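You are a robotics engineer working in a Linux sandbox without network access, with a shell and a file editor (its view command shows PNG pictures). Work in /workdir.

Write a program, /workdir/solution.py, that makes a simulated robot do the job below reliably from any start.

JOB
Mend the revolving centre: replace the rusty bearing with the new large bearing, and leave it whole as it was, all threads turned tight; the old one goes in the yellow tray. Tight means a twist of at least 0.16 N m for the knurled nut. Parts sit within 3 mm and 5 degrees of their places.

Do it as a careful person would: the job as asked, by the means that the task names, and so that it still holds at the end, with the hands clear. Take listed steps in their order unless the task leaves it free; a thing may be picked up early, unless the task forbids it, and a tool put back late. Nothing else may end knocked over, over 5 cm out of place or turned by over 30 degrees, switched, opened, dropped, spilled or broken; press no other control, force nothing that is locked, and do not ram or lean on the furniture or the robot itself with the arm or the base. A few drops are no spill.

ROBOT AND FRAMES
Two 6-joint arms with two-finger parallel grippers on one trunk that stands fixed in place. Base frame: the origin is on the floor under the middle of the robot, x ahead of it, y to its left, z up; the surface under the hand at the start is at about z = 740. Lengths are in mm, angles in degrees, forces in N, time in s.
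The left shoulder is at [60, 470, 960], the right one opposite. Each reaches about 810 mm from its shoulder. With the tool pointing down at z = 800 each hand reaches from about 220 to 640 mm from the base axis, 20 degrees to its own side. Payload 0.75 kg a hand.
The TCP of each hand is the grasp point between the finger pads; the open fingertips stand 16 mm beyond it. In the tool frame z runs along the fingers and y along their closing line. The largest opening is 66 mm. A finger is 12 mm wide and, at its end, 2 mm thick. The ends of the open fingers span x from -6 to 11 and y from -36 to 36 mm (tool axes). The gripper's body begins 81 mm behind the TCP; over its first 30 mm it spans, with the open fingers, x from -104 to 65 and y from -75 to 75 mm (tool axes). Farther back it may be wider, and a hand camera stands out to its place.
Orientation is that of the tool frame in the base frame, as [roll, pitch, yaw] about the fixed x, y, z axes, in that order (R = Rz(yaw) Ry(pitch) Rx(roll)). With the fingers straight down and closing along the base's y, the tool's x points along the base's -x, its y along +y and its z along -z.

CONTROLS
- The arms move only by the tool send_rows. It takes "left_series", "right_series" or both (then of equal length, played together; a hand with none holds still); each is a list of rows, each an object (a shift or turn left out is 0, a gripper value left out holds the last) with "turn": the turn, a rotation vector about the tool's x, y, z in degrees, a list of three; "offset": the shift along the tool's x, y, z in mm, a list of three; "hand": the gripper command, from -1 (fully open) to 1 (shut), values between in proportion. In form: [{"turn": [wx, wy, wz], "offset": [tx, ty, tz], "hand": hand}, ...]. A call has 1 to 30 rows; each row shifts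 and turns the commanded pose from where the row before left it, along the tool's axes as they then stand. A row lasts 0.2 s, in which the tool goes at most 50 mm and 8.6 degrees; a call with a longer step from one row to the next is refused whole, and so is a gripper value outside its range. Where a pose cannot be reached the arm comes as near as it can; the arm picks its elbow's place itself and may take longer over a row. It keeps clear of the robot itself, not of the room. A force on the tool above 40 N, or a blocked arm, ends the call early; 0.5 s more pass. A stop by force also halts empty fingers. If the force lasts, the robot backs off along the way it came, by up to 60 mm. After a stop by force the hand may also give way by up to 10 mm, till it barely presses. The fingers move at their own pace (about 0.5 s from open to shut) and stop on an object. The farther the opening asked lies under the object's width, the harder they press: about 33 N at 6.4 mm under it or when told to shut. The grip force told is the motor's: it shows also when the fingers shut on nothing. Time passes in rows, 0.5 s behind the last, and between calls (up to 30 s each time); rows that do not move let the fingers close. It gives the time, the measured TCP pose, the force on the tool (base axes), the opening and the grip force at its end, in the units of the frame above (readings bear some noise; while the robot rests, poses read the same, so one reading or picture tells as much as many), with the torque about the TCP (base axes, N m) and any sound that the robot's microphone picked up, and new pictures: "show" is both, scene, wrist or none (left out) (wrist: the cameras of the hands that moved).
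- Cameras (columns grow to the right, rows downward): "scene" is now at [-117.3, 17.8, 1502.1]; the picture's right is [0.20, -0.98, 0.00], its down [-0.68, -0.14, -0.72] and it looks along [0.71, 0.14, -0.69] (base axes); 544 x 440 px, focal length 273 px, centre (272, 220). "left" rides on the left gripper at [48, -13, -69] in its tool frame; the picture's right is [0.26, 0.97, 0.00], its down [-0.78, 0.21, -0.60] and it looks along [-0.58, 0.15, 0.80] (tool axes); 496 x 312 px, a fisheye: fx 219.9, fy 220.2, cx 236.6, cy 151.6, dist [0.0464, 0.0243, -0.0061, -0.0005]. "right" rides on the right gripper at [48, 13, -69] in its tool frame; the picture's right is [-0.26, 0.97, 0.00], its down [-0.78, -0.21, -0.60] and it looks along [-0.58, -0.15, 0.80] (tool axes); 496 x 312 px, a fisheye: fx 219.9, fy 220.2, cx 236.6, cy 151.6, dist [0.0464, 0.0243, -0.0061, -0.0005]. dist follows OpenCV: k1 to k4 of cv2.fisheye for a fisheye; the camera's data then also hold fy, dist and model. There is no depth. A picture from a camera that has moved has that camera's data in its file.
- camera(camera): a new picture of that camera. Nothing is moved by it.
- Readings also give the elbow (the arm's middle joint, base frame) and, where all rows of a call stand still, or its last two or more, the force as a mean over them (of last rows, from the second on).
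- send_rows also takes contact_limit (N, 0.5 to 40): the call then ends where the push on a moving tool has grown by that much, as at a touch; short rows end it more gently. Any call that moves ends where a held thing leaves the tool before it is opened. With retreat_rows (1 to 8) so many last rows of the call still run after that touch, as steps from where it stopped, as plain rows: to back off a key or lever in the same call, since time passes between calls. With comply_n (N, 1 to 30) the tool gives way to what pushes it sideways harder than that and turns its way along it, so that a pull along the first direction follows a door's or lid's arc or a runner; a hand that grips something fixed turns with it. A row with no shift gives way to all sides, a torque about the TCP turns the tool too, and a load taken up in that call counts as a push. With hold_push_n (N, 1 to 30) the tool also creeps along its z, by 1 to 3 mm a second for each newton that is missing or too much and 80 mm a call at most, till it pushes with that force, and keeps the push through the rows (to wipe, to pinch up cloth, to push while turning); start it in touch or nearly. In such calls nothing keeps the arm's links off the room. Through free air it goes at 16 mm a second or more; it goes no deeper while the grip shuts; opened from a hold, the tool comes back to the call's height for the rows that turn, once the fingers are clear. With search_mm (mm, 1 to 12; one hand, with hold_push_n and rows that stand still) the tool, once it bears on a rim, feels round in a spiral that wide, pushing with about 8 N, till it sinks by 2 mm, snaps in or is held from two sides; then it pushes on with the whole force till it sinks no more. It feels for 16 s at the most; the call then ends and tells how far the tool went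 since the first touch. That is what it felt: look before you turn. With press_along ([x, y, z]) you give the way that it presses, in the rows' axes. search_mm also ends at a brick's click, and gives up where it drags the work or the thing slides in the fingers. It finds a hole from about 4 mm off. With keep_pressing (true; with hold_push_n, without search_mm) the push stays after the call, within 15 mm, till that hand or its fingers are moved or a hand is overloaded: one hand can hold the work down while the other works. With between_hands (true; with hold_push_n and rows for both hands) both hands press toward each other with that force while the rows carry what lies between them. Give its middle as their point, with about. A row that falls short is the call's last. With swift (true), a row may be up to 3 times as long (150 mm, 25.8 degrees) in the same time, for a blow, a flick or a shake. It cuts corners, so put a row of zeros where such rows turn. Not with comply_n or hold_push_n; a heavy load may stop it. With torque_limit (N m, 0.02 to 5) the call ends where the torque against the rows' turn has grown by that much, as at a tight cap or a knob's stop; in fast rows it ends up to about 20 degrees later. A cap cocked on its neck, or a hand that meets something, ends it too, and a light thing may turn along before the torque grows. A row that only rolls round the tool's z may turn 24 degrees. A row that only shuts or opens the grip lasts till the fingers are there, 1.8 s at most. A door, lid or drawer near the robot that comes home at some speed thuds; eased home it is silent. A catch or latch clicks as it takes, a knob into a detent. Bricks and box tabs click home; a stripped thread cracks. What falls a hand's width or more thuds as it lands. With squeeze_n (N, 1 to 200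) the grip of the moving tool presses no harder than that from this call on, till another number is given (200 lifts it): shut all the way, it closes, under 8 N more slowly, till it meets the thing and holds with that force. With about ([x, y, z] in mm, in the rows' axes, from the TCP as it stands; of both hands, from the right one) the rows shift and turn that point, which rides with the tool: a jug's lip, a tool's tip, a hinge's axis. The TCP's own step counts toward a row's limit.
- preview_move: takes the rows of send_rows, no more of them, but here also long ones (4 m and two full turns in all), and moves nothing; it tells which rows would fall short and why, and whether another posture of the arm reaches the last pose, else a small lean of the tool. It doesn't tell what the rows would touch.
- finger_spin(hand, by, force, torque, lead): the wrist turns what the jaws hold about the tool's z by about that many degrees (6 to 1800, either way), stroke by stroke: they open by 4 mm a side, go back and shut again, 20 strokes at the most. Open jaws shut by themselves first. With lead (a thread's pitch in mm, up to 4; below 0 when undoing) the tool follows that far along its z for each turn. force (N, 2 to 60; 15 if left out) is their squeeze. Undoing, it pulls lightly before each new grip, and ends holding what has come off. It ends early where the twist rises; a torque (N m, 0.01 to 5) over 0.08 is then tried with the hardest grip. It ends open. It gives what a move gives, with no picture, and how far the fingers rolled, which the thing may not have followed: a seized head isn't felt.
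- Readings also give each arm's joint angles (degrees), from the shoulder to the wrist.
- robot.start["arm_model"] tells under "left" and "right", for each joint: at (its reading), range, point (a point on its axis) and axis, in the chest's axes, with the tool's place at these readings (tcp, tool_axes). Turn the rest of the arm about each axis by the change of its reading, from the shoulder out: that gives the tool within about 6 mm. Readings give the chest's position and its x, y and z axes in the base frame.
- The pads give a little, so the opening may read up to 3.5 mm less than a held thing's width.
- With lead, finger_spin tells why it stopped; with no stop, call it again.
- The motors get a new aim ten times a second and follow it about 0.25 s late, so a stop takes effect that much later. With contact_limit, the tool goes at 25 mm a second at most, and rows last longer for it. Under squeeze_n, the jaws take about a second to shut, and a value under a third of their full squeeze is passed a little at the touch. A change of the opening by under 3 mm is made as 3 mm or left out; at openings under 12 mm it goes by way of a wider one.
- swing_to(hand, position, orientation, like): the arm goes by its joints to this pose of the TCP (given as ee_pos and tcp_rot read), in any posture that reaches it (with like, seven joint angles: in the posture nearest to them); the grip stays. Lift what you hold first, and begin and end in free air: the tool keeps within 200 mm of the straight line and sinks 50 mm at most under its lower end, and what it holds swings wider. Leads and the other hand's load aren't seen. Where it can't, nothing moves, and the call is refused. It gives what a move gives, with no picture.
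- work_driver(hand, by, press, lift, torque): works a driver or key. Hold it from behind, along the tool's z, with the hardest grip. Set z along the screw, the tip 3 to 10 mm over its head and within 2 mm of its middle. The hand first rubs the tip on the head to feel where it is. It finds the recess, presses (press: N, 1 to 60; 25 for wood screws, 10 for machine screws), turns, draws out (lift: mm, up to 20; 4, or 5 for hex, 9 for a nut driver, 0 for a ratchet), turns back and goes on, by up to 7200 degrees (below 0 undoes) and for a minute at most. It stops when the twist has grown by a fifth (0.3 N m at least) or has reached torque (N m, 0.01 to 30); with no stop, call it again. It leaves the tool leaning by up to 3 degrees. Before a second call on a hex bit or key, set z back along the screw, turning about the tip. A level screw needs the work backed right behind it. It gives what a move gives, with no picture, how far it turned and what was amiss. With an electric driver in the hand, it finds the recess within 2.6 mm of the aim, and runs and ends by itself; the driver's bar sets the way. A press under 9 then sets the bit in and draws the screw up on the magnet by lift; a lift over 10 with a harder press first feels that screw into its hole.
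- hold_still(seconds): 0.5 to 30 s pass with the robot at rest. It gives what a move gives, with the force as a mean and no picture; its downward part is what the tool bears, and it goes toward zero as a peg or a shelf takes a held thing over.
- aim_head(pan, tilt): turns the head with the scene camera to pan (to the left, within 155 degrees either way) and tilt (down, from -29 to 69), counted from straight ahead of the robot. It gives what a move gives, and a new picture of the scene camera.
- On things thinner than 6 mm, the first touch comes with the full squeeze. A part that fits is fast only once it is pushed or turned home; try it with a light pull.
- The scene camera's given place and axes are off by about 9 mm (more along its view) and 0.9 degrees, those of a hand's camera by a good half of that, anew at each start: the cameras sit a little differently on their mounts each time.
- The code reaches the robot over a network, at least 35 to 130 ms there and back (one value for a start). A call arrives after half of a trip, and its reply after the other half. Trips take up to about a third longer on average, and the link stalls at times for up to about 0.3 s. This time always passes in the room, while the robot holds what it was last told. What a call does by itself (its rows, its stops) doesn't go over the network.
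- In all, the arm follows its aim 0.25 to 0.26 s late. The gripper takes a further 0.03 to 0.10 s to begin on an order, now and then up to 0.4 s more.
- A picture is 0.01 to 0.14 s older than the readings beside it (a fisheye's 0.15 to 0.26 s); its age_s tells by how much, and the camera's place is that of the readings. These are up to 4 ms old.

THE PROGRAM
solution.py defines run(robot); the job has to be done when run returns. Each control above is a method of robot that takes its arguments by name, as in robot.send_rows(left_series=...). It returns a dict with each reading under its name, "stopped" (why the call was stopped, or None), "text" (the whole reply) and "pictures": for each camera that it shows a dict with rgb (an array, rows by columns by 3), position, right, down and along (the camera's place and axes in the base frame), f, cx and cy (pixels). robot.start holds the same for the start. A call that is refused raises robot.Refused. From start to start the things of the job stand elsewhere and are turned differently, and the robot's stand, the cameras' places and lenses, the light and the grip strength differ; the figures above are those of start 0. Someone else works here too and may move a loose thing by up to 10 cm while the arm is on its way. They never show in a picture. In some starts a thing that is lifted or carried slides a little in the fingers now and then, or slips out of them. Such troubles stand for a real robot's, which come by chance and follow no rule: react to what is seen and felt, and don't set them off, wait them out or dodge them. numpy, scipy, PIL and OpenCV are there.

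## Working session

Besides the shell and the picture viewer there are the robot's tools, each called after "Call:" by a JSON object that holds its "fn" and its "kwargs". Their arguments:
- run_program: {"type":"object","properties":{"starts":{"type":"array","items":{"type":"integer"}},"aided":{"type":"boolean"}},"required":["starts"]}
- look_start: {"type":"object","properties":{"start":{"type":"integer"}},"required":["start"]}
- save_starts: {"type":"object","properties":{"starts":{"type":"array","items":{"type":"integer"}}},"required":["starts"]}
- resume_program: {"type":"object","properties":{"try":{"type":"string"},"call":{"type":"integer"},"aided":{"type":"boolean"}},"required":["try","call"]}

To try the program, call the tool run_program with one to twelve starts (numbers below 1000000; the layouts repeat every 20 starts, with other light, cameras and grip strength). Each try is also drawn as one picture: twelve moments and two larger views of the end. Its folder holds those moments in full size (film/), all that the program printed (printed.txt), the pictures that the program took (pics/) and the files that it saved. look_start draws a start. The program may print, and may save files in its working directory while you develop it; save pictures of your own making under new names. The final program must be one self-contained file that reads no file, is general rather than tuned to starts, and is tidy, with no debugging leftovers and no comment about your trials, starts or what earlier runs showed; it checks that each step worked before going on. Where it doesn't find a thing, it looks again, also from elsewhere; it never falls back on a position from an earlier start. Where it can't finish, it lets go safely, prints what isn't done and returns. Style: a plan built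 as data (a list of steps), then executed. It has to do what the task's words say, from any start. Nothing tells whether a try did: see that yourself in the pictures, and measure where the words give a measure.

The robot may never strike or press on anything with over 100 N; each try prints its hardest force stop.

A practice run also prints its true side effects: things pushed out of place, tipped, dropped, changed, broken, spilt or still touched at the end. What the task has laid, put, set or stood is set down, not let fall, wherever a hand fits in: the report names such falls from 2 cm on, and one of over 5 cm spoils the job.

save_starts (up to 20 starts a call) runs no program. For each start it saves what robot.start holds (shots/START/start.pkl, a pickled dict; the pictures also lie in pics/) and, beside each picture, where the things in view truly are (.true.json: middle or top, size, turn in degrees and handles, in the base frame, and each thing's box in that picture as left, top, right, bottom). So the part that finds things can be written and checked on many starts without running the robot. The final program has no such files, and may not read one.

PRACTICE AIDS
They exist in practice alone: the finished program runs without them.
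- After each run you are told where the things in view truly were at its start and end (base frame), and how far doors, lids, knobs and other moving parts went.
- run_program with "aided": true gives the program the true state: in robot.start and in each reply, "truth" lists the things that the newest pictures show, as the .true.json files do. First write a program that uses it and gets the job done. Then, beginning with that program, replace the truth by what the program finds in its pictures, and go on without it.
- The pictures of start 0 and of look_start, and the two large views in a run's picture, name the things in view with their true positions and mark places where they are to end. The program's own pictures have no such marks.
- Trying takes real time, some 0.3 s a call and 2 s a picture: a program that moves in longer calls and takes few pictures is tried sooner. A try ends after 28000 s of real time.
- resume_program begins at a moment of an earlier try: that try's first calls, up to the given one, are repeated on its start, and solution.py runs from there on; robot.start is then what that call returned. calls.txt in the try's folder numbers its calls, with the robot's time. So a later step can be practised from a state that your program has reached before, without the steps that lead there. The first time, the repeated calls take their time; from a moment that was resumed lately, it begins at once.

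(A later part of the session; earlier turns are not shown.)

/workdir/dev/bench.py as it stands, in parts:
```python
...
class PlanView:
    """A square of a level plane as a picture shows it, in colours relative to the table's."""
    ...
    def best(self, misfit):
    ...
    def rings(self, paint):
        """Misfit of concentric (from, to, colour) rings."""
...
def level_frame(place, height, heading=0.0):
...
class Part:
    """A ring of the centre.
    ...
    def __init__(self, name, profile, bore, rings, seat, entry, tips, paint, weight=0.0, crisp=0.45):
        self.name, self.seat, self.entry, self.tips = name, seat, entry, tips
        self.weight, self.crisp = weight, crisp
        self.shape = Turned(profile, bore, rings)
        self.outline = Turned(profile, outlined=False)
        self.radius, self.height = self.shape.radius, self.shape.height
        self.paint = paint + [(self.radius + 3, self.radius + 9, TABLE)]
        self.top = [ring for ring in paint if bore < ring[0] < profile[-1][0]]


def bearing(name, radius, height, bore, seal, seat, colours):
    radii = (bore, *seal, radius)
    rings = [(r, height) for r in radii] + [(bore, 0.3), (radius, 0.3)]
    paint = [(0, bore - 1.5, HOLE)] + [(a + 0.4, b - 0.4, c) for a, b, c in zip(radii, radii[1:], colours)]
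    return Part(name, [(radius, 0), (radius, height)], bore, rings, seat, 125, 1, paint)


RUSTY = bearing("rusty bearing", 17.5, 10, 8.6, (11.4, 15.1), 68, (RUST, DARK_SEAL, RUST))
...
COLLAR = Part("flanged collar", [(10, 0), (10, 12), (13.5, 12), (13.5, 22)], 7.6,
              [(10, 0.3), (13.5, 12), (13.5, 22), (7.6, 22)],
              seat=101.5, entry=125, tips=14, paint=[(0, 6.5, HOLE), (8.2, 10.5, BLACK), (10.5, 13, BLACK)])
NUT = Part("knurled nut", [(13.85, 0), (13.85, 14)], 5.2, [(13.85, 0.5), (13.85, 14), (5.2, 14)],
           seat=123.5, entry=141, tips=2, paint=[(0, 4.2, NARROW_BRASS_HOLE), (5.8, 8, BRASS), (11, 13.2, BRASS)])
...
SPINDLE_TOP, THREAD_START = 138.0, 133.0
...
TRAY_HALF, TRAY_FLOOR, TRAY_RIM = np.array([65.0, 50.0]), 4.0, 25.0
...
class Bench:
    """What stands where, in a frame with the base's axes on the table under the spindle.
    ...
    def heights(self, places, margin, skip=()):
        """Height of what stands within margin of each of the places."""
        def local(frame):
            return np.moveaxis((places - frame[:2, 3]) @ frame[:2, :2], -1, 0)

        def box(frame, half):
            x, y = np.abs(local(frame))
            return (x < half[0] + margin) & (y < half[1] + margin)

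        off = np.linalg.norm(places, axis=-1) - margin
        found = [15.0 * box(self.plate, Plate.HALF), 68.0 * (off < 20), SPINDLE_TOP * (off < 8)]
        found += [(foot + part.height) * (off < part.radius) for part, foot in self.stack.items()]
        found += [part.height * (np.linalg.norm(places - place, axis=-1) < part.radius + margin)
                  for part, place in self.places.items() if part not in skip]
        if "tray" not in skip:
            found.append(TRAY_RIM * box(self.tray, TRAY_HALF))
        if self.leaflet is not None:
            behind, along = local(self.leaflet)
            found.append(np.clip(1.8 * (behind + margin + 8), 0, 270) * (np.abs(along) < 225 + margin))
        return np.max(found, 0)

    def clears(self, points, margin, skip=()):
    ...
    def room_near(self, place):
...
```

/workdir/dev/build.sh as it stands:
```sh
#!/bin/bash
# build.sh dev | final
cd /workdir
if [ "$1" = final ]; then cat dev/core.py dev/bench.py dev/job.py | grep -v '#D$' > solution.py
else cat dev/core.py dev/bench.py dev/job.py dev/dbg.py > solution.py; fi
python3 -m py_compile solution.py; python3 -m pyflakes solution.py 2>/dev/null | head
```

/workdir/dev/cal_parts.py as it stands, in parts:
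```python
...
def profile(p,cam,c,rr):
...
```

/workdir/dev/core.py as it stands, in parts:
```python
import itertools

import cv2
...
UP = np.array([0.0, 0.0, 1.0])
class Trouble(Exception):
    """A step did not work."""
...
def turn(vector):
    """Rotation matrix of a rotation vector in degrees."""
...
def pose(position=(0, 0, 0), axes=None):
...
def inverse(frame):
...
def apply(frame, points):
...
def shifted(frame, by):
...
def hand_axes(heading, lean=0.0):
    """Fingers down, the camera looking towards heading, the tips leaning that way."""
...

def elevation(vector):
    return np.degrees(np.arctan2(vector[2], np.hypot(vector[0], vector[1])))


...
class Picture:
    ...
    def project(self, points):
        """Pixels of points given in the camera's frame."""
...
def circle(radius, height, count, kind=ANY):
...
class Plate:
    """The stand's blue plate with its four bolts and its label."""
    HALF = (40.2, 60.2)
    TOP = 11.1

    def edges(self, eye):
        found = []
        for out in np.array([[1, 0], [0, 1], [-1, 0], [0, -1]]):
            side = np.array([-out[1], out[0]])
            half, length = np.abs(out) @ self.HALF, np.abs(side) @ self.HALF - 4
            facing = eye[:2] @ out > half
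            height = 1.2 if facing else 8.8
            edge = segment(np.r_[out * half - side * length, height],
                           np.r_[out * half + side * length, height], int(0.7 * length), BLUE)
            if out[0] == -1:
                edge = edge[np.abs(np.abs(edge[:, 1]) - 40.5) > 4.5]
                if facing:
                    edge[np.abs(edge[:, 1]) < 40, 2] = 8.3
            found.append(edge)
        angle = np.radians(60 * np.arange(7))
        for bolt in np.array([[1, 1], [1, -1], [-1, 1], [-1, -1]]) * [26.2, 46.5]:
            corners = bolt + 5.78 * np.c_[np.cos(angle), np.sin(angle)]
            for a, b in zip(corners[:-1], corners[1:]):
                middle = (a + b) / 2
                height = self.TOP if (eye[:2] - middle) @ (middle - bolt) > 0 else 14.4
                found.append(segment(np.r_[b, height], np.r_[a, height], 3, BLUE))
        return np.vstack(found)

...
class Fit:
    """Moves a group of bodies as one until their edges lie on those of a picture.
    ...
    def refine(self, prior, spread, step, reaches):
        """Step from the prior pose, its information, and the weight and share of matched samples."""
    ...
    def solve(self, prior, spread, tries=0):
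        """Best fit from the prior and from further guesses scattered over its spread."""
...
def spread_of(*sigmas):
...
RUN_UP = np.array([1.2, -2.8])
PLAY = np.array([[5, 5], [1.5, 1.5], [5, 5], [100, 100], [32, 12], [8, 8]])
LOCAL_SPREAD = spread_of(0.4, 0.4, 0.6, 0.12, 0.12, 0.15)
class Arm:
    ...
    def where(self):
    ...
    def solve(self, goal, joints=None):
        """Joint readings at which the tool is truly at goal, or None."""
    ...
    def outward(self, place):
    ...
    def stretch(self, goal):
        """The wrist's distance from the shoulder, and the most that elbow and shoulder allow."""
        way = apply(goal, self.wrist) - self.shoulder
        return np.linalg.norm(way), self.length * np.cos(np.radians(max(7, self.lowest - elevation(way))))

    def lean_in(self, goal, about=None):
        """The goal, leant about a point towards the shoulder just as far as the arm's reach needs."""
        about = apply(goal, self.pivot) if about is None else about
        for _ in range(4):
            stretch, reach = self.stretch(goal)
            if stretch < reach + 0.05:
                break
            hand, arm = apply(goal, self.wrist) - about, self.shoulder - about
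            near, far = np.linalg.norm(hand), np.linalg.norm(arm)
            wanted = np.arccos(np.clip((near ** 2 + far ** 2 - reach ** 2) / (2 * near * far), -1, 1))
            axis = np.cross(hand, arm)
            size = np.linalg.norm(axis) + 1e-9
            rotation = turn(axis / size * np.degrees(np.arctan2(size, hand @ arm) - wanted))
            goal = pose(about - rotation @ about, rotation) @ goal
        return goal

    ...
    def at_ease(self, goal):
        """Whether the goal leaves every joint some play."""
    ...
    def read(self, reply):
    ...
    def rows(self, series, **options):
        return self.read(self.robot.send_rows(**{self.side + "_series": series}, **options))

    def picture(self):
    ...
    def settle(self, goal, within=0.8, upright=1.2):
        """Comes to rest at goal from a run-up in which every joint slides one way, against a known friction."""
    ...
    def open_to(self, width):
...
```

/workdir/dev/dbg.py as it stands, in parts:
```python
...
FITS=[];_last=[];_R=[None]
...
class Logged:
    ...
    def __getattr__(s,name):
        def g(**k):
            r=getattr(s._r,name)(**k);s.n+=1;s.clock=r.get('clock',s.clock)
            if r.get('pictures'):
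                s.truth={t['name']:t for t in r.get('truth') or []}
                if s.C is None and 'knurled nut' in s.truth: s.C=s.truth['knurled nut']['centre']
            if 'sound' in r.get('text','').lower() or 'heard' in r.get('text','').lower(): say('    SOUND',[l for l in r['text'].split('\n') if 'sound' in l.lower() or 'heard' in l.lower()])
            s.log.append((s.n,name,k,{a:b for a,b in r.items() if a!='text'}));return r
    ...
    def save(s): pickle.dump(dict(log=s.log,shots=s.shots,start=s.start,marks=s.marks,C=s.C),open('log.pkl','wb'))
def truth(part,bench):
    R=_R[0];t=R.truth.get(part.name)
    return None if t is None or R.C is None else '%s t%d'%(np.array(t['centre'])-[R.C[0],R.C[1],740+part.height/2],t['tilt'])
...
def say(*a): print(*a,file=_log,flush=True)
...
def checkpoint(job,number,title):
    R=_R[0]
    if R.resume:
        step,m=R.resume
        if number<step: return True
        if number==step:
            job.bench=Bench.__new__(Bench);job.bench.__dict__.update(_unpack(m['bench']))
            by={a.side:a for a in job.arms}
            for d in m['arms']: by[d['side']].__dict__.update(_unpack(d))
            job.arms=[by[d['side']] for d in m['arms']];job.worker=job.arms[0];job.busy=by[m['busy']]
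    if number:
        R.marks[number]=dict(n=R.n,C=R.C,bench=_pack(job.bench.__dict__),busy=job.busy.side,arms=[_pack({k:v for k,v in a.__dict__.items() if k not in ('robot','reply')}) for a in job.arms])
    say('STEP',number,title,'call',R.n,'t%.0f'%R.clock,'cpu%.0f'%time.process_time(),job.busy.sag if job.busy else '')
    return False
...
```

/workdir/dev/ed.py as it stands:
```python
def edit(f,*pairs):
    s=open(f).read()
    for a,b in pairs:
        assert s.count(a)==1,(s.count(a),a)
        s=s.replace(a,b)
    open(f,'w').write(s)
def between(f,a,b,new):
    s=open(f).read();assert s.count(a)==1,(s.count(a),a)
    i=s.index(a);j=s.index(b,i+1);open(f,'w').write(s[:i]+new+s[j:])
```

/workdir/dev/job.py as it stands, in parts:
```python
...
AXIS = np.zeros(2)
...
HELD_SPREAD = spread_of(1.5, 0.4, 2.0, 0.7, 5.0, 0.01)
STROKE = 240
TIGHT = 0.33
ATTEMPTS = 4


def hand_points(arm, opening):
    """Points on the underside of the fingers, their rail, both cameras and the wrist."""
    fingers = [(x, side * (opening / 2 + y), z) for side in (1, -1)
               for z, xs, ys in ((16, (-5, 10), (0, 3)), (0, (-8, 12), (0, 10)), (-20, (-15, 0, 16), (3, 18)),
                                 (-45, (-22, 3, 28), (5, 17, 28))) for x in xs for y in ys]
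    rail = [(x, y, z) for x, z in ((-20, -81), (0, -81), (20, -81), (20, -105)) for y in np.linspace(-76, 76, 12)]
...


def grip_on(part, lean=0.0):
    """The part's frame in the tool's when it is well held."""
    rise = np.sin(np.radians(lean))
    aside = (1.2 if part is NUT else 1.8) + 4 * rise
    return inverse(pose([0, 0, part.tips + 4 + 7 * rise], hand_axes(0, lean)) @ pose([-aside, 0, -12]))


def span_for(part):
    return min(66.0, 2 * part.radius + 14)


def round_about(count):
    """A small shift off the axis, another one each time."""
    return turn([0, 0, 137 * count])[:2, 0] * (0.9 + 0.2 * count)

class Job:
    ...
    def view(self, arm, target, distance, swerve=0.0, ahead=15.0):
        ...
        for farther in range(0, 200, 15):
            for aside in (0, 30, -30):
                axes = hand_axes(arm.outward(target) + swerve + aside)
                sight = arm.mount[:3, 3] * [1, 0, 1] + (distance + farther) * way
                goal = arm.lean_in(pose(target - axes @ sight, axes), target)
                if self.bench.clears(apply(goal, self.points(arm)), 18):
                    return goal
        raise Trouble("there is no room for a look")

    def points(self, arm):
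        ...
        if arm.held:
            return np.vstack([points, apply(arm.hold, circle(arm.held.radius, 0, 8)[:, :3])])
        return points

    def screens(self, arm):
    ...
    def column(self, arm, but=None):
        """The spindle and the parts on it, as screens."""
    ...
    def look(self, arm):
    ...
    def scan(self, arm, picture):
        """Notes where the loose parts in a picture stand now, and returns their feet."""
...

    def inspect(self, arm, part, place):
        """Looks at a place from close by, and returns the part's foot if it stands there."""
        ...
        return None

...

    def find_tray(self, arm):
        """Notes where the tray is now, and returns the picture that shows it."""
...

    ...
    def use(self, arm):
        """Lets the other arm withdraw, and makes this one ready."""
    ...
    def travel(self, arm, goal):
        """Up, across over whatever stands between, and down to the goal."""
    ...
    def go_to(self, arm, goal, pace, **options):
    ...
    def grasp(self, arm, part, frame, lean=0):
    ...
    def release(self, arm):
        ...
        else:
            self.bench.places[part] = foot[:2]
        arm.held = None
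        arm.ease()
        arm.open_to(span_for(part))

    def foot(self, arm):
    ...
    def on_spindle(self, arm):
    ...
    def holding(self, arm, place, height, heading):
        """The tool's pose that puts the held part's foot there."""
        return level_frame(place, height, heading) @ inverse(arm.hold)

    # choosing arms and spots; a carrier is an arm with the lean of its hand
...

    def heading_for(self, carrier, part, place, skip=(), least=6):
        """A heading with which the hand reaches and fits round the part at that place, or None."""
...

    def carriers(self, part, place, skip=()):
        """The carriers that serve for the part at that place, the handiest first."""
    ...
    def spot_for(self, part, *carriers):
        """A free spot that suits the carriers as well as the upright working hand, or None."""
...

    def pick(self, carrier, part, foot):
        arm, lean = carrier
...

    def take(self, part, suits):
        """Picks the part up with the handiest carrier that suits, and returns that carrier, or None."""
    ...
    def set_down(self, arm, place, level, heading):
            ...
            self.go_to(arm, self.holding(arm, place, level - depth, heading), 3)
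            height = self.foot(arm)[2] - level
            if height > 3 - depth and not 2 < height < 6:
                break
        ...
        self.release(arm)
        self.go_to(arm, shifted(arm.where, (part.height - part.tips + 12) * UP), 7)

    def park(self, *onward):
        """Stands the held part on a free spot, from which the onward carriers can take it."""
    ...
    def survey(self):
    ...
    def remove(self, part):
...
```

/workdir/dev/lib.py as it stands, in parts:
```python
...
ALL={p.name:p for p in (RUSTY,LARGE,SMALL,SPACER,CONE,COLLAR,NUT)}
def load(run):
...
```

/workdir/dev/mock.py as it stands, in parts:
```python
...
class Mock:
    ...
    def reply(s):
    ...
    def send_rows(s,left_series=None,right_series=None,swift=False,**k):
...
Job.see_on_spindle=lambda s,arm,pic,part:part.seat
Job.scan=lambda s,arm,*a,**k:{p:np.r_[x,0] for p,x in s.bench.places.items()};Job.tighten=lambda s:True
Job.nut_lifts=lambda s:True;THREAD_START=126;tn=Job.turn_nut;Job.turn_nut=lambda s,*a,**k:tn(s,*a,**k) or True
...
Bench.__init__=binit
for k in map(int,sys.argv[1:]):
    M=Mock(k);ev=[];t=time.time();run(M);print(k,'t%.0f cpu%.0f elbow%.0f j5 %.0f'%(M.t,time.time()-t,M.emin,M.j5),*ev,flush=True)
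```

```bash
cd /workdir; cp -r dev dev_022
python3 - <<'E'
import sys;sys.path.insert(0,'dev')
from ed import *
edit('dev/core.py',
("np.radians(max(7, self.lowest","np.radians(max(10, self.lowest"),
("""        return self.read(self.robot.send_rows(**{self.side + "_series": series}, **options))
""","""        reply = self.robot.send_rows(**{self.side + "_series": series}, **options)
        if "out of reach" in reply["text"]:
            reply["stopped"] = "a row fell short"
        return self.read(reply)
"""))
edit('dev/bench.py',
("""        self.top = [ring for ring in paint if bore < ring[0] < profile[-1][0]]
""","""        self.top = [ring for ring in paint if bore < ring[0] < profile[-1][0]]
        self.waist = np.mean([height for radius, height in profile if radius == self.radius])
        self.reversible = profile[0][0] == profile[-1][0]

    def resting(self, tilt):
        \"\"\"Its frame when it rests over the origin, its axis tilted towards x.\"\"\"
        axes = turn([0, tilt, 0])
        centre = np.abs(axes[2]) @ [self.radius, 0, self.height / 2]
        return pose(centre * UP, axes) @ pose(-self.height / 2 * UP)
"""),
("[(10, 0.3), (13.5, 12), (13.5, 22), (7.6, 22)]","[(7.6, 0), (10, 0.3), (13.5, 12), (13.5, 22), (7.6, 22)]"),
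("""        found = [15.0 * box(self.plate, Plate.HALF), 68.0 * (off < 20), SPINDLE_TOP * (off < 8)]
""","""        bolts = np.linalg.norm(np.moveaxis(np.abs(local(self.plate)), 0, -1) - Plate.BOLT, axis=-1) - margin
        found = [Plate.TOP * box(self.plate, Plate.HALF), 15.0 * (bolts < 7), 68.0 * (off < 20), SPINDLE_TOP * (off < 8)]
"""),
("""            found.append(TRAY_RIM * box(self.tray, TRAY_HALF))
""","""            inside = box(self.tray, TRAY_HALF - 6 - 2 * margin)
            found.append(np.where(inside, TRAY_FLOOR, TRAY_RIM) * box(self.tray, TRAY_HALF))
"""))
edit('dev/core.py',
("""    HALF = (40.2, 60.2)
""","""    HALF = (40.2, 60.2)
    BOLT = (26.2, 46.5)
"""),
("* [26.2, 46.5]:","* self.BOLT:"))

edit('dev/job.py',
("""STROKE = 240
""","""FALLEN_SPREAD = spread_of(3, 3, 3, 9, 9, 0.01)
MOST_LEAN = 50
STROKE = 240
"""),
("""    rise = np.sin(np.radians(lean))
    aside = (1.2 if part is NUT else 1.8) + 4 * rise
    return inverse(pose([0, 0, part.tips + 4 + 7 * rise], hand_axes(0, lean)) @ pose([-aside, 0, -12]))
""","""    rise = np.sin(np.radians(lean))
    if lean < MOST_LEAN:
        height, pad = max(part.tips + 4, 5 + 7 * rise), [(1.2 if part is NUT else 1.8) + 4 * rise, 0, 12]
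    else:
        height, pad = part.waist + 7.5 * np.cos(np.radians(lean)), [3.5, 0, 11]
    return pose(pad) @ inverse(pose(height * UP, hand_axes(0, lean)))


def laid(part, lean):
    \"\"\"How a hand with that lean sets the part down: standing if it can, else on its side.\"\"\"
    return part.resting(0 if lean <= MOST_LEAN else 90)
"""),
("""            for aside in (0, 30, -30):
                axes = hand_axes(arm.outward(target) + swerve + aside)
""","""            for lean, aside in itertools.product((0, 18, -18), (0, 30, -30)):
                axes = hand_axes(arm.outward(target) + swerve + aside, lean)
"""),
("""                if self.bench.clears(apply(goal, self.points(arm)), 18):
""","""                if self.bench.clears(apply(goal, self.points(arm)), 18) and arm.at_ease(goal):
"""),
("""            return np.vstack([points, apply(arm.hold, circle(arm.held.radius, 0, 8)[:, :3])])
""","""            rims = np.vstack([circle(radius, height, 8) for radius, height in arm.held.shape.profile])
            return np.vstack([points, apply(arm.hold, rims[:, :3])])
"""),
("""        return level_frame(place, height, heading) @ inverse(arm.hold)
""","""        return level_frame(place, height, heading) @ laid(arm.held, arm.lean) @ inverse(arm.hold)
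"""),
("""            height = self.foot(arm)[2] - level
""","""            height = self.foot(arm)[2] - level - laid(part, arm.lean)[2, 3]
"""),
("""        self.go_to(arm, shifted(arm.where, (part.height - part.tips + 12) * UP), 7)
""","""        self.go_to(arm, shifted(arm.where, (part.height + 10) * UP), 7)
"""),
("""            self.bench.places[part] = foot[:2]
        arm.held = None
""","""            self.bench.places[part] = apply(arm.where @ arm.hold, part.height / 2 * UP)[:2]
        arm.held = None
"""))
between('dev/job.py','    def heading_for(','    def carriers','''    def fits(self, arm, part, goal, margin, skip=()):
        """Whether the hand, open round the part, clears the table and all else at a pose that is easy to reach."""
        hand = hand_points(arm, span_for(part))
        points = apply(goal, hand)
        stretch, reach = arm.stretch(goal)
        return (stretch < reach - margin / 3 and np.all(points[:, 2] > np.where(hand[:, 2] < -30, 14, -1))
                and self.bench.clears(points, margin, (part, *skip)) and arm.at_ease(goal))

    def heading_for(self, carrier, part, place, skip=(), least=6):
        """A heading with which the carrier takes or leaves the part at that place, or None.

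        A part that is left on its side has to lie so that it can be stood up from there.
        """
        arm, lean = carrier
        hands = [laid(part, lean) @ inverse(grip_on(part, each)) for each in {lean, min(lean, MOST_LEAN)}]
        headings = arm.outward(place) + np.array(sorted(range(-150, 151, 5), key=abs))
        goals = {heading: [level_frame(place, 0, heading) @ hand for hand in hands] for heading in headings}
        for margin, heading in itertools.product(range(15, least - 1, -3), headings):
            if all(self.fits(arm, part, goal, margin, skip) for goal in goals[heading]):
                return heading
        return None

''')
E
grep -n "def misfits" -A75 dev/job.py | head -5; grep -n "\.find(\|\.inspect(\|\.pick(\|misfits(" dev/job.py
```

```text
153:    def misfits(self, arm, picture, part, middle, half):
154-        """A plan view round a place, and how unlike the part standing on the table each of its cells is."""
155-        view = PlanView(picture, arm.camera(), middle, half, part.height, 1.0, self.screens(arm))
156-        return view, view.rings(part.paint) + (self.bench.heights(view.grid, 0, self.bench.places) > 0)
157-
153:    def misfits(self, arm, picture, part, middle, half):
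173:            view, misfit = self.misfits(arm, picture, part, last, 135)
201:        foot, ruled_out = self.inspect(arm, part, last), []
206:                view, misfit = self.misfits(arm, self.look(arm), part, middle, 170)
212:                    foot = self.inspect(arm, part, place)
401:            foot = self.find(self.use(arm), part)
405:                self.pick(carrier, part, foot)
725:            self.find(self.busy, part)
```

```bash
cd /workdir; python3 - <<'E'
import sys;sys.path.insert(0,'dev')
from ed import *
edit('dev/core.py',("import itertools\n","import functools\nimport itertools\n"))
edit('dev/job.py',
("def hand_points(arm, opening):","@functools.lru_cache\ndef hand_points(arm, opening):"),
("""        hand = hand_points(arm, span_for(part))
        points = apply(goal, hand)
        stretch, reach = arm.stretch(goal)
        return (stretch < reach - margin / 3 and np.all(points[:, 2] > np.where(hand[:, 2] < -30, 14, -1))
                and self.bench.clears(points, margin, (part, *skip)) and arm.at_ease(goal))
""","""        hand = hand_points(arm, span_for(part))
        points = apply(goal, hand)
        return (np.all(points[:, 2] > np.where(hand[:, 2] < -30, 14, -1))
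                and self.bench.clears(points, margin, (part, *skip)) and arm.at_ease(goal))
"""),
("""        headings = arm.outward(place) + np.array(sorted(range(-150, 151, 5), key=abs))
        goals = {heading: [level_frame(place, 0, heading) @ hand for hand in hands] for heading in headings}
        for margin, heading in itertools.product(range(15, least - 1, -3), headings):
""","""        goals = {heading: [level_frame(place, 0, heading) @ hand for hand in hands]
                 for heading in arm.outward(place) + SWERVES}
        headings = [heading for heading in goals if all(arm.reaches(goal, least / 3) for goal in goals[heading])]
        for margin, heading in itertools.product(range(15, least - 1, -3), headings):
"""),
("MOST_LEAN = 50\n","MOST_LEAN = 50\nSWERVES = np.array(sorted(range(-150, 151, 5), key=abs))\n"))
edit('dev/core.py',
("""    def lean_in(self""","""    def reaches(self, goal, spare):
        stretch, reach = self.stretch(goal)
        return stretch < reach - spare

    def lean_in(self"""))
between('dev/job.py','    def inspect(self','    def find_tray','''    def blobs(self, arm, picture, part, middle, half):
        """A plan view round a place, and how unlike the part lying anyhow each of its cells is."""
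        view = PlanView(picture, arm.camera(), middle, half, 0.8 * part.height, 1.0, self.screens(arm))
        misfit = np.minimum(view.rings(part.paint), view.rings(part.patch) + 0.1)
        return view, misfit + (self.bench.heights(view.grid, 0, [part]) > 15)

    def see_anyhow(self, arm, picture, part, place, foot):
        """The frame of a part that may have fallen anyhow near a place, or None.

        foot is where the part seems to stand on the table, if it does.
        """
        camera, centre = inverse(arm.camera()), pose(part.height / 2 * UP)
        fit = Fit(picture, [(part.shape, inverse(centre))], self.screens(arm) + self.column(arm))
        standing, least = None, 0.55
        if foot is not None:
            standing, place = pose(foot), foot[:2]
            least = max(least, fit.refine(camera @ standing @ centre, 0.01 * np.eye(6), np.zeros(6), [2])[3] + 0.1)
        view, misfit = self.blobs(arm, picture, part, place, 80)
        misfit, place = view.best(misfit + (np.linalg.norm(view.grid - place, axis=-1) > 30))
        if least > 0.8 or misfit > 0.5:
            return standing
        ground = self.bench.heights(place, 0, [part])
        tilts = [(0, 1), (20, 6), (90, 12)] + [(180, 1)] * (not part.reversible)
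        found = max((fit.solve(camera @ level_frame(place, ground, heading) @ part.resting(tilt) @ centre,
                               FALLEN_SPREAD, 2) for tilt, count in tilts for heading in range(0, 360, 360 // count)),
                    key=lambda found: found.share * (found.weight > 20))
        frame = arm.camera() @ found.frame @ inverse(centre)
        FITS.append((fit, found))  #D
        say('    anyhow', part.name, '%.2f %.2f least %.2f' % (misfit, found.share, least), (frame @ centre)[:3, 3] - centre[:3, 3], 't%.0f' % tilt_of(frame), truth(part, self.bench))  #D
        if found.share < least or (foot is not None and tilt_of(frame) < 10 and frame[2, 3] < 6):
            return standing
        return frame

    def inspect(self, arm, part, place):
        """Looks at a place from close by, and returns the part's frame if it is there."""
        for _ in range(3):
            self.travel(arm, self.view(arm, np.r_[place, part.height], 140, next(self.swerves)))
            picture = self.look(arm)
            foot = self.scan(arm, picture).get(part)
            if foot is None or np.linalg.norm(foot[:2] - place) < 25:
                return self.see_anyhow(arm, picture, part, place, foot)
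            place = foot[:2]
        return None

    def search(self, arm, part):
        """The part's frame: looks where it was last seen, then farther and farther round."""
        last = self.bench.places[part]
        frame, ruled_out = self.inspect(arm, part, last), []
        for off, angle in [(0, 0)] + [(off, angle) for off in (130, 260) for angle in range(0, 360, 60)]:
            middle = last + turn([0, 0, angle])[:2, 0] * off
            if frame is None and self.bench.room_near(middle) > 20:
                self.travel(arm, self.view(arm, np.r_[middle, 0], 320))
                view, misfit = self.blobs(arm, self.look(arm), part, middle, 170)
                misfit, place = view.best(misfit + sum(np.linalg.norm(view.grid - spot, axis=-1) < 20
                                                       for spot in ruled_out))
                say('    search', part.name, middle, '%.2f' % misfit, place, truth(part, self.bench))  #D
                if misfit < 0.5:
                    self.bench.places[part] = place
                    frame = self.inspect(arm, part, place)
                    ruled_out.append(place)
        if frame is None:
            self.bench.places[part] = last
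            raise Trouble(f"the {part.name} is not to be found")
        self.bench.places[part] = apply(frame, part.height / 2 * UP)[:2]
        return frame

    def find(self, arm, part):
        """The foot of a part on the table, which is stood up there first if it has fallen awkwardly."""
        for _ in range(5):
            frame = self.search(self.use(arm), part)
            if tilt_of(frame) < 6 and frame[2, 3] < 5:
                return frame[:3, 3]
            self.pick_up_fallen(part, frame)
            self.park()
        raise Trouble(f"the {part.name} does not stand up")

''')
between('dev/job.py','    def pick(self','    def take(self','''    def pick(self, carrier, part, frame):
        """Brings the open hand over the part, checks where it is, takes it and lifts it."""
        arm, lean = carrier
        hand = inverse(grip_on(part, lean))
        arm.open_to(span_for(part))
        self.travel(arm, shifted(frame @ hand, (part.height + 8) * UP))
        frame = self.see_again(arm, part, frame)
        self.go_to(arm, shifted(frame @ hand, 7 * UP), 6)
        arm.settle(frame @ hand, 1.0, 1.0)
        self.grasp(arm, part, frame, lean)
        say('  picked', part.name, arm.side, 'lean', lean, 'op', arm.opening, arm.hold[:3, 3])  #D
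        self.go_to(arm, shifted(frame @ hand, 25 * UP), 6)

    def pick_up_fallen(self, part, frame):
        """Takes a part that rests anyhow, with the hand as nearly along its axis as there is room for."""
        frames = [frame] + [frame @ part.resting(180)] * part.reversible
        frames = [each @ level_frame(AXIS, 0, spin) for each in frames for spin in range(0, 360, 10)]
        frames.sort(key=lambda each: abs(each[2, 1]))
        for margin, lean, arm in itertools.product((10, 5, 1.5), range(0, 150, 10), self.arms):
            hand = inverse(grip_on(part, lean))
            for each in frames:
                if (arm.reaches(each @ hand, 2) and self.fits(arm, part, each @ hand, margin)
                        and self.spot_for(part, (arm, lean)) is not None):
                    return self.pick((self.use(arm), lean), part, each)
        raise Trouble(f"no hand gets at the fallen {part.name}")

''')
edit('dev/job.py',
("""            foot = self.find(self.use(arm), part)
""","""            foot = self.find(arm, part)
"""),
("""                self.pick(carrier, part, foot)
""","""                self.pick(carrier, part, level_frame(foot, foot[2], self.heading_for(carrier, part, foot[:2])))
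"""),
("""    def inspect(self""","""    def see_again(self, arm, part, frame):
        \"\"\"The part's frame as it is measured from just over it.\"\"\"
        picture, camera = self.look(arm), inverse(arm.camera())
        fit = Fit(picture, [(part.shape, pose())], self.screens(arm) + self.column(arm))
        spread = spread_of(2, 2, 0.4 + tilt_of(frame) / 5 + (180 - tilt_of(arm.where)) / 20, 1, 1, 0.01)
        found = fit.solve(camera @ frame, np.minimum(spread, 9), 3)
        FITS.append((fit, found))  #D
        say('    again', part.name, '%.2f' % found.share, found.step, (arm.camera() @ found.frame @ pose(part.height / 2 * UP))[:3, 3] - part.height / 2 * UP, truth(part, self.bench))  #D
        if found.share < part.crisp - 0.05:
            raise Trouble(f"the {part.name} is no longer where it was")
        return pose((arm.camera() @ found.frame)[:3, 3], frame[:3, :3])

    def inspect(self"""))
edit('dev/core.py',("""def elevation(vector):""","""def tilt_of(frame):
    return 90 - elevation(frame[:3, 2])


def elevation(vector):"""))
edit('dev/bench.py',("""        self.waist =""","""        self.patch = [(0, 7, self.top[0][2])]
        self.waist ="""))
edit('dev/dbg.py',
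("""            r=getattr(s._r,name)(**k);s.n+=1;""","""            hit=name=='send_rows' and fault(k)
            r=getattr(s._r,name)(**k);s.n+=1
            if hit: r['stopped']='injected slip'
            """),
("def truth(part,bench):","""_job=[None];_rng=[None]
RATE=float(open('/workdir/dev/faults.txt').read()) if os.path.exists('/workdir/dev/faults.txt') else 0
def fault(k):
    job=_job[0];arm=job and job.busy
    if not RATE or not arm or not arm.held: return False
    if _rng[0] is None: _rng[0]=np.random.default_rng(int(abs(1000*sum(job.robot.start['left_ee_pos']+job.robot.start['left_joint angles'])+job.robot.start['pictures']['left']['rgb'].sum())))
    rows=k.get(arm.side+'_series') or []
    if len(rows)<3 or 'torque_limit' in k or not any(any(r.get('offset',[0])) for r in rows): return False
    low=job.on_spindle(arm) and job.foot(arm)[2]<arm.held.entry-6
    for i in range(len(rows)):
        if _rng[0].random()<(0.1 if low else 1)/RATE:
            rows=[dict(r) for r in rows[:i+3]];rows[i]['hand']=float(np.clip(1-(arm.opening+7)/33.3,-1,1))
            k[arm.side+'_series']=rows+[{},{},{'hand':1.0},{},{}][:30-len(rows)] if len(rows)<=25 else rows[:i+1][-25:]+[{},{},{'hand':1.0},{},{}]
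            if len(rows)>25: k[arm.side+'_series']=rows[:24]+[{'hand':rows[i]['hand']},{},{},{'hand':1.0},{},{}]
            say('    INJECT',arm.held.name,i,len(rows));return True
    return False
def truth(part,bench):"""),
("""    R=_R[0]
    if R.resume:""","""    R=_R[0];_job[0]=job
    if R.resume:"""))
edit('dev/mock.py',
("Job.tighten=","Job.see_anyhow=lambda s,arm,pic,part,place,foot:FALL.pop(part,pose(foot));Job.see_again=lambda s,arm,part,frame:frame;FALL={};Job.tighten="))
E
sed -i 's/^            s.clock=r.get/            s.clock=r.get/' dev/dbg.py; sed -n 12,24p dev/dbg.py; bash dev/build.sh dev; for k in 20 22 25 29 36; do python3 dev/mock.py $k 2>&1 | sed -E 's/(knu|fla|con|sma|bra)>[lr]\[[^]]*\] //g' | cut -c1-200; done
```

```text
            name,step=open('/workdir/dev/resume.txt').read().split()
            d=pickle.load(open('/workdir/runs/%s/log.pkl'%name,'rb'));s.start=d['start'];s.resume=(int(step),d['marks'][int(step)]);s.n=s.resume[1]['n'];s.marks={k:v for k,v in d['marks'].items() if k<int(step)}
        for t in s.start.get('truth') or []:
            if t['name'] in ('knurled nut','cone head'): s.C=t['centre']
        if s.resume: s.C=s.resume[1]['C']
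    def __getattr__(s,name):
        def g(**k):
            hit=name=='send_rows' and fault(k)
            r=getattr(s._r,name)(**k);s.n+=1
            if hit: r['stopped']='injected slip'
            s.clock=r.get('clock',s.clock)
            if r.get('pictures'):
                s.truth={t['name']:t for t in r.get('truth') or []}
20 t818 cpu14 elbow30 j5 32 rus>l[-168 -104] PICK rus r lean0 j45 [-0. 79.] rus>r[ -78 -252] PICK lar l lean27 j45 [-0. 46.] lar>l[-88 184]
22 t720 cpu7 elbow31 j5 31 rus>l[-138  -63] PICK lar l lean30 j45 [-22.  50.] lar>l[-10 196]
25 t789 cpu10 elbow30 j5 30 rus>l[-220  -30] PICK rus r lean0 j45 [-0. 72.] rus>r[-148 -194] PICK lar l lean24 j45 [-12.  53.] lar>l[-188   82]
29 t758 cpu10 elbow30 j5 31 rus>r[-146    8] PICK rus r lean3 j45 [-0. 56.] rus>r[ -88 -315]
36 t753 cpu6 elbow30 j5 29 rus>l[-106  -74] PICK rus r lean27 j45 [-0. 41.] rus>r[  94 -244]
```

```bash
cd /workdir; python3 - <<'E'
import sys;sys.path.insert(0,'dev')
from ed import *
edit('dev/core.py',("np.radians(max(10, self.lowest","np.radians(max(7, self.lowest"),("[1.5, 1.5], [5, 5], [100","[1.5, 1.5], [19, 5], [100"))
E
cat > dev/an9.py <<'E'
exec(open('/workdir/dev/lib.py').read())
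import time
def unpack(v):
    if isinstance(v,tuple) and len(v)==2 and isinstance(v[0],str) and v[0]=='PART': return ALL[v[1]]
    if isinstance(v,dict): return {unpack(k):unpack(x) for k,x in v.items()}
    return v
class Stub:
    held=None
    def __init__(s,shot): s.s=shot
    def camera(s): return s.s['cam']
    def finger_screen(s): return s.s['screens'][0]
def job_at(d,s):
    m=[m for k,m in sorted(d['marks'].items()) if m['n']<=s['n']][-1]
    j=Job.__new__(Job);j.bench=Bench.__new__(Bench);j.bench.__dict__.update(unpack(m['bench']));j.worker=Stub(s)
    j.bench.places={ALL[n]:t[0][:2] for n,t in s['true'].items() if t[0][2]<40};
    for p in j.bench.places: j.bench.stack.pop(p,None)
    return j
LOG=[]
def say(*a): LOG.append(' '.join(map(str,a)))
def truth(p,b): return '%s t%d'%S['true'][p.name]
if __name__=='__main__':
  for run in sys.argv[1:]:
    d,shots=load(run)
    for S in shots:
        if S['held'] or S['tool'][2,3]>125 or S['n']<d['marks'][1]['n']: continue
        j=job_at(d,S);aim=S['cam'][:3,3]+140*S['tool'][:3,:3]@[-.26,0,.97]
        for p,place in list(j.bench.places.items()):
            if np.linalg.norm(place-aim[:2])>35: continue
            LOG.clear();t=time.time();foot=j.scan(j.worker,S['pic']).get(p);f=j.see_anyhow(j.worker,S['pic'],p,place,foot)
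            res='none' if f is None else 'stand' if tilt_of(f)<6 and f[2,3]<5 else 'FALLEN'
            an=[l for l in LOG if 'anyhow' in l]
            if an or res!='stand': print(run,S['v'],res,'%.1fs'%(time.time()-t),an[0][10:] if an else (p.name,truth(p,0)))
E
python3 dev/an9.py 022_start62 021_start55 022_start68 021_start52 2>&1 | cut -c1-170
```

```text
022_start62 44 stand 2.2s  cone head 0.17 0.37 least 0.55 [-149.35  140.35   -0.11] t0 [-149.  140.    0.] t0
022_start62 47 stand 2.1s  flanged collar 0.08 0.74 least 0.79 [-51.77 123.3   -2.36] t3 [-53. 124.   0.] t0
022_start62 50 FALLEN 2.0s  flanged collar 0.21 0.65 least 0.55 [-23.6  147.64  -2.81] t178 [-24. 148.   0.] t180
022_start62 59 FALLEN 2.2s  flanged collar 0.22 0.68 least 0.55 [-23.53 147.28  -3.46] t177 [-24. 148.   0.] t180
022_start62 61 FALLEN 2.1s  flanged collar 0.18 0.75 least 0.65 [-24.05 147.73  -3.58] t177 [-24. 148.   0.] t180
022_start62 62 FALLEN 2.0s  flanged collar 0.20 0.72 least 0.58 [-24.01 147.62  -2.66] t177 [-24. 148.   0.] t180
022_start62 63 FALLEN 2.1s  flanged collar 0.23 0.67 least 0.55 [-25.29 149.92  -2.63] t178 [-26. 150.   0.] t180
022_start62 65 FALLEN 2.1s  flanged collar 0.21 0.66 least 0.55 [-25.14 149.82  -2.91] t178 [-26. 150.   0.] t180
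021_start55 36 stand 2.2s  brass spacer 0.31 0.72 least 0.78 [-92.69 180.8   -0.89] t2 [-94.  180.   -0.5] t0
021_start55 42 stand 1.9s  cone head 0.21 0.44 least 0.55 [ 41.67 138.78  -0.48] t0 [ 41. 139.   0.] t0
021_start55 44 stand 1.9s  cone head 0.19 0.42 least 0.55 [ 41.56 138.62  -0.32] t0 [ 41. 139.   0.] t0
021_start55 48 stand 1.9s  cone head 0.21 0.57 least 0.65 [ 41.47 138.88   0.03] t1 [ 41. 139.   0.] t0
021_start55 49 stand 1.8s  cone head 0.21 0.42 least 0.55 [ 42.   138.86  -1.12] t0 [ 41. 139.   0.] t0
021_start55 65 stand 1.8s  cone head 0.20 0.41 least 0.55 [ 42.05 138.65  -0.9 ] t1 [ 41. 139.   0.] t0
021_start55 67 stand 1.9s  cone head 0.20 0.42 least 0.55 [ 41.81 138.56  -1.37] t0 [ 41. 139.   0.] t0
021_start55 71 stand 1.8s  cone head 0.20 0.58 least 0.67 [ 41.2  139.01  -0.14] t0 [ 41. 139.   0.] t0
021_start55 72 stand 1.8s  cone head 0.20 0.42 least 0.55 [ 41.58 138.79  -0.77] t0 [ 41. 139.   0.] t0
021_start55 75 stand 1.8s  cone head 0.21 0.43 least 0.55 [ 41.58 138.63  -0.73] t0 [ 41. 139.   0.] t0
021_start55 89 stand 1.8s  cone head 0.21 0.36 least 0.55 [ 42.35 139.33  -3.08] t1 [ 41. 139.   0.] t0
021_start55 91 stand 1.8s  cone head 0.21 0.39 least 0.55 [ 41.89 138.77  -1.85] t0 [ 41. 139.   0.] t0
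021_start55 95 stand 1.8s  cone head 0.20 0.59 least 0.67 [ 41.76 138.86   0.03] t1 [ 41. 139.   0.] t0
021_start55 96 stand 1.9s  cone head 0.21 0.42 least 0.55 [ 41.82 139.01  -1.85] t1 [ 41. 139.   0.] t0
021_start55 99 stand 1.9s  cone head 0.20 0.44 least 0.55 [ 41.84 138.78  -1.27] t0 [ 41. 139.   0.] t0
021_start55 114 stand 1.8s  cone head 0.20 0.38 least 0.55 [ 42.12 138.9   -2.28] t1 [ 41. 139.   0.] t0
021_start55 116 stand 1.8s  cone head 0.20 0.38 least 0.55 [ 41.93 138.83  -1.95] t0 [ 41. 139.   0.] t0
021_start55 120 stand 1.8s  cone head 0.21 0.58 least 0.67 [ 41.5  138.84  -0.13] t1 [ 41. 139.   0.] t0
021_start55 121 stand 1.8s  cone head 0.21 0.41 least 0.55 [ 41.63 138.85  -0.62] t0 [ 41. 139.   0.] t0
021_start55 124 stand 1.7s  cone head 0.21 0.42 least 0.55 [ 41.6  138.74  -1.01] t0 [ 41. 139.   0.] t0
022_start68 48 stand 2.0s  cone head 0.20 0.58 least 0.68 [-33.69 135.6   -0.14] t0 [-33. 136.   0.] t0
022_start68 54 stand 1.4s  knurled nut 0.28 0.78 least 0.78 [-127.28   23.18   -2.09] t14 [-129.   25.    0.] t0
022_start68 56 FALLEN 1.4s  knurled nut 0.29 0.80 least 0.75 [-135.8   107.51   -3.07] t13 [-138.  110.    0.] t0
022_start68 60 FALLEN 1.4s  knurled nut 0.29 0.81 least 0.73 [-163.01   91.81   -3.25] t15 [-165.   95.    0.] t0
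021_start52 45 stand 2.1s  cone head 0.18 0.67 least 0.76 [-177.07   66.28    0.21] t0 [-179.   61.    0.] t0
```

```bash
cd /workdir; python3 - <<'E'
import sys;sys.path.insert(0,'dev')
from ed import *
between('dev/job.py','        ground = self.bench.heights(place, 0, [part])','        frame = arm.camera() @ found.frame @ inverse(centre)','''        ground = self.bench.heights(place, 0, [part])
        crowded = self.bench.heights(place, part.radius + 4, [part]) > 0
        rests = STANDING + LYING + UPTURNED * (not part.reversible) + PROPPED * int(crowded)
        found = max((fit.solve(camera @ level_frame(place, ground, heading) @ part.resting(tilt) @ centre, spread, 2)
                     for tilt, headings, spread in rests for heading in headings),
                    key=lambda found: found.share * (found.weight > 20))
''')
edit('dev/job.py',
("FALLEN_SPREAD = spread_of(3, 3, 3, 9, 9, 0.01)\n",""),
("""ATTEMPTS = 4
""","""ATTEMPTS = 4

# Ways in which a fallen part may rest: its tilt, the headings to try, and how loosely these hold.
STANDING = [(0, [0], spread_of(3, 3, 0.5, 0.5, 0.5, 0.01))]
UPTURNED = [(180, [0], spread_of(3, 3, 0.5, 0.5, 0.5, 0.01))]
LYING = [(90, range(0, 360, 30), spread_of(0.6, 3, 3, 9, 6, 0.01))]
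PROPPED = [(tilt, range(0, 360, 60), spread_of(3, 3, 3, 9, 9, 0.01)) for tilt in (20, 45)]
"""))
E
python3 dev/an9.py 022_start62 022_start68 2>&1 | cut -c1-170
python3 - <<'E'
import sys;sys.path.insert(0,'/workdir/dev')
from ed import *
s=open('/workdir/dev/mock.py').read()
s=s[:s.index('for k in map(int')]+'''
if sys.argv[1]=='fall':
  rng=np.random.default_rng(1)
  for k in map(int,sys.argv[2:]):
    M=Mock(k);job=Job(M);job.survey();job.remove(NUT);job.remove(COLLAR)
    for i in range(8):
        ev=[];t=time.time();part=(COLLAR,NUT)[i%4==3];tilt=(180,90,90,90)[i%4]
        while True:
            place=rng.uniform(-1,1,2)*[110,140]+[-70,60]
            if job.bench.heights(place,14,[part])==0 and job.bench.room_near(place)>30: break
        job.bench.places[part]=place;FALL[part]=level_frame(place,0,rng.uniform(0,360))@part.resting(tilt)
        r0=Job.release
        def rel(s,arm):
            f=arm.where@arm.hold;p=arm.held
            if tilt_of(f)>30: FALL[p]=f
            r0(s,arm)
        Job.release=rel
        try: job.find(job.worker,part)
        except Trouble as e: ev.append('FAIL '+str(e));FALL.clear();job.busy.held=None
        Job.release=r0;print(k,part.name[:3],tilt,place.round(),'cpu%.0f'%(time.time()-t),*ev,flush=True)
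  sys.exit()
'''+s[s.index('for k in map(int'):]
open('/workdir/dev/mock.py','w').write(s)
E
bash dev/build.sh dev; python3 dev/mock.py fall 21 32 37 2>&1 | cut -c1-220
```

```text
022_start62 44 stand 1.7s  cone head 0.17 0.37 least 0.55 [-149.29  140.44   -0.04] t0 [-149.  140.    0.] t0
022_start62 47 stand 1.6s  flanged collar 0.08 0.70 least 0.79 [-52.91 123.82  -0.17] t0 [-53. 124.   0.] t0
022_start62 50 FALLEN 1.5s  flanged collar 0.21 0.58 least 0.55 [-24.65 147.47  -0.23] t180 [-24. 148.   0.] t180
022_start62 59 FALLEN 1.6s  flanged collar 0.22 0.56 least 0.55 [-24.35 147.3   -0.11] t180 [-24. 148.   0.] t180
022_start62 61 stand 1.5s  flanged collar 0.18 0.63 least 0.65 [-24.32 147.54  -0.21] t180 [-24. 148.   0.] t180
022_start62 62 FALLEN 1.5s  flanged collar 0.20 0.62 least 0.58 [-24.58 147.41  -0.15] t180 [-24. 148.   0.] t180
022_start62 63 FALLEN 1.6s  flanged collar 0.23 0.55 least 0.55 [-26.07 150.06  -0.14] t180 [-26. 150.   0.] t180
022_start62 65 FALLEN 1.6s  flanged collar 0.21 0.57 least 0.55 [-25.82 149.79  -0.21] t180 [-26. 150.   0.] t180
022_start68 48 stand 1.6s  cone head 0.20 0.58 least 0.68 [-33.71 135.6   -0.04] t0 [-33. 136.   0.] t0
022_start68 54 stand 1.0s  knurled nut 0.28 0.69 least 0.78 [-129.28   23.72   -0.32] t0 [-129.   25.    0.] t0
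022_start68 56 stand 1.0s  knurled nut 0.29 0.65 least 0.75 [-137.9   108.37   -0.26] t0 [-138.  110.    0.] t0
022_start68 60 stand 1.0s  knurled nut 0.29 0.63 least 0.73 [-165.47   93.18   -0.29] t0 [-165.   95.    0.] t0
Traceback (most recent call last):
  File "/workdir/dev/mock.py", line 57, in <module>
    M=Mock(k);job=Job(M);job.survey();job.remove(NUT);job.remove(COLLAR)
                                      ~~~~~~~~~~^^^^^
  File "<string>", line 1732, in remove
  File "<string>", line 1523, in park
  File "/workdir/dev/mock.py", line 44, in set_down
    def set_down(s,arm,place,level,heading): ev.append('%s>%s%s'%(arm.held.name[:3],arm.side[0],place.round(0).astype(int)));return sd(s,arm,place,level,heading)
                                             ^^
NameError: name 'ev' is not defined
```

```bash
cd /workdir; sed -i 's/M=Mock(k);job=Job(M);job.survey()/ev=[];M=Mock(k);job=Job(M);job.survey()/' dev/mock.py; python3 dev/mock.py fall 21 32 37 2>&1 | cut -c1-220; python3 - <<'E'
exec(open('/workdir/dev/lib.py').read())
d,shots=load('022_start62');T=[]
for v in (47,48,50,59,61,63,52,56):
    s=shots[v-1]
    if 'flanged collar' not in s['true']: continue
    c=s['true']['flanged collar'][0]+[0,0,11];u=s['pic'].project(apply(inverse(s['cam']),c))
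    im=cv2.getRectSubPix(s['pic'].rgb,(60,60),tuple(map(float,u)));im=(255*(im/255.)**.6).astype(np.uint8);T.append(cv2.resize(im,None,fx=4,fy=4,interpolation=cv2.INTER_CUBIC))
cv2.imwrite('pics/m.png',np.hstack(T[:6])[:,:,::-1])
E
```

```text
21 fla 180 [-67. 186.] cpu1 PICK fla l lean140 j45 [35. 69.] fla>l[-62 112] PICK fla l lean50 j45 [29. 80.] fla>l[-62 112]
21 fla 90 [-87. 152.] cpu1 PICK fla l lean80 j45 [39. 36.] fla>l[-62 112] PICK fla l lean50 j45 [19. 93.] fla>l[-62 112]
21 fla 90 [-107.  141.] cpu1 PICK fla l lean60 j45 [61. 35.] fla>l[-62 112] PICK fla l lean50 j45 [19. 93.] fla>l[-62 112]
21 knu 90 [-80. -42.] cpu0 FAIL no hand gets at the fallen knurled nut
21 fla 180 [-135.   -7.] cpu12 PICK fla l lean140 j45 [64. 44.] fla>l[-110   64] PICK fla l lean60 j45 [31. 62.] fla>l[-110   64] PICK fla l lean50 j45 [37. 69.] fla>l[-110   64]
21 fla 90 [-118.   56.] cpu8 PICK fla l lean80 j45 [17. 51.] fla>l[-110   64] PICK fla l lean50 j45 [36. 70.] fla>l[-110   64]
21 fla 90 [ 32. 123.] cpu8 PICK fla l lean80 j45 [-10.  43.] fla>l[-110   64] PICK fla l lean50 j45 [36. 70.] fla>l[-110   64]
21 knu 90 [-119.  -35.] cpu0 PICK knu l lean50 j45 [-68.  41.] knu>l[-62 112]
32 fla 180 [-66. -48.] cpu0 FAIL no hand gets at the fallen flanged collar
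32 fla 90 [-9. 92.] cpu1 PICK fla l lean100 j45 [28. 53.] fla>l[-60 112] PICK fla l lean50 j45 [ 15. 105.] fla>l[-60 112]
32 fla 90 [-171.   68.] cpu1 PICK fla l lean80 j45 [-33.  44.] fla>l[-60 112] PICK fla l lean50 j45 [ 15. 105.] fla>l[-60 112]
32 knu 90 [-166.  100.] cpu1 PICK knu l lean50 j45 [-10.  89.] knu>l[-124   48]
32 fla 180 [-68. 131.] cpu1 PICK fla l lean140 j45 [34. 76.] fla>l[-92 112] PICK fla l lean50 j45 [29. 81.] fla>l[-92 112]
32 fla 90 [  0. 111.] cpu1 PICK fla l lean80 j45 [ 2. 97.] fla>l[-92 112] PICK fla l lean50 j45 [14. 98.] fla>l[-92 112]
32 fla 90 [-138.  145.] cpu1 PICK fla l lean50 j45 [43. 61.] fla>l[-92 112]
32 knu 90 [-162.  159.] cpu0 PICK knu l lean50 j45 [-13.  84.] knu>l[-124   48]
37 fla 180 [-120.  -78.] cpu2 PICK fla l lean140 j45 [52. 48.] fla>l[-50 148] PICK fla l lean60 j45 [-23.  76.] fla>l[-50 148] PICK fla l lean50 j45 [ -0. 110.] fla>l[-50 148]
37 fla 90 [-22. 154.] cpu1 PICK fla l lean50 j45 [69. 42.] fla>l[-50 148]
37 fla 90 [ -3. 190.] cpu1 PICK fla l lean50 j45 [39. 71.] fla>l[-50 148]
37 knu 90 [-74. 171.] cpu1 PICK knu l lean80 j45 [-22.  35.] knu>l[-114  116] PICK knu l lean50 j45 [-10.  99.] knu>l[-114  116]
37 fla 180 [-32. 177.] cpu1 PICK fla l lean140 j45 [ -8. 104.] fla>l[-50 148] PICK fla l lean60 j45 [-23.  76.] fla>l[-50 148] PICK fla l lean50 j45 [ -0. 110.] fla>l[-50 148]
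37 fla 90 [ 15. 105.] cpu1 PICK fla l lean50 j45 [61. 43.] fla>l[-50 148]
37 fla 90 [-97.   9.] cpu1 PICK fla l lean60 j45 [-21.  94.] fla>l[-50 148] PICK fla l lean50 j45 [ -0. 110.] fla>l[-50 148]
37 knu 90 [-141.   31.] cpu1 PICK knu l lean50 j45 [-59.  47.] knu>l[-114  116]
```

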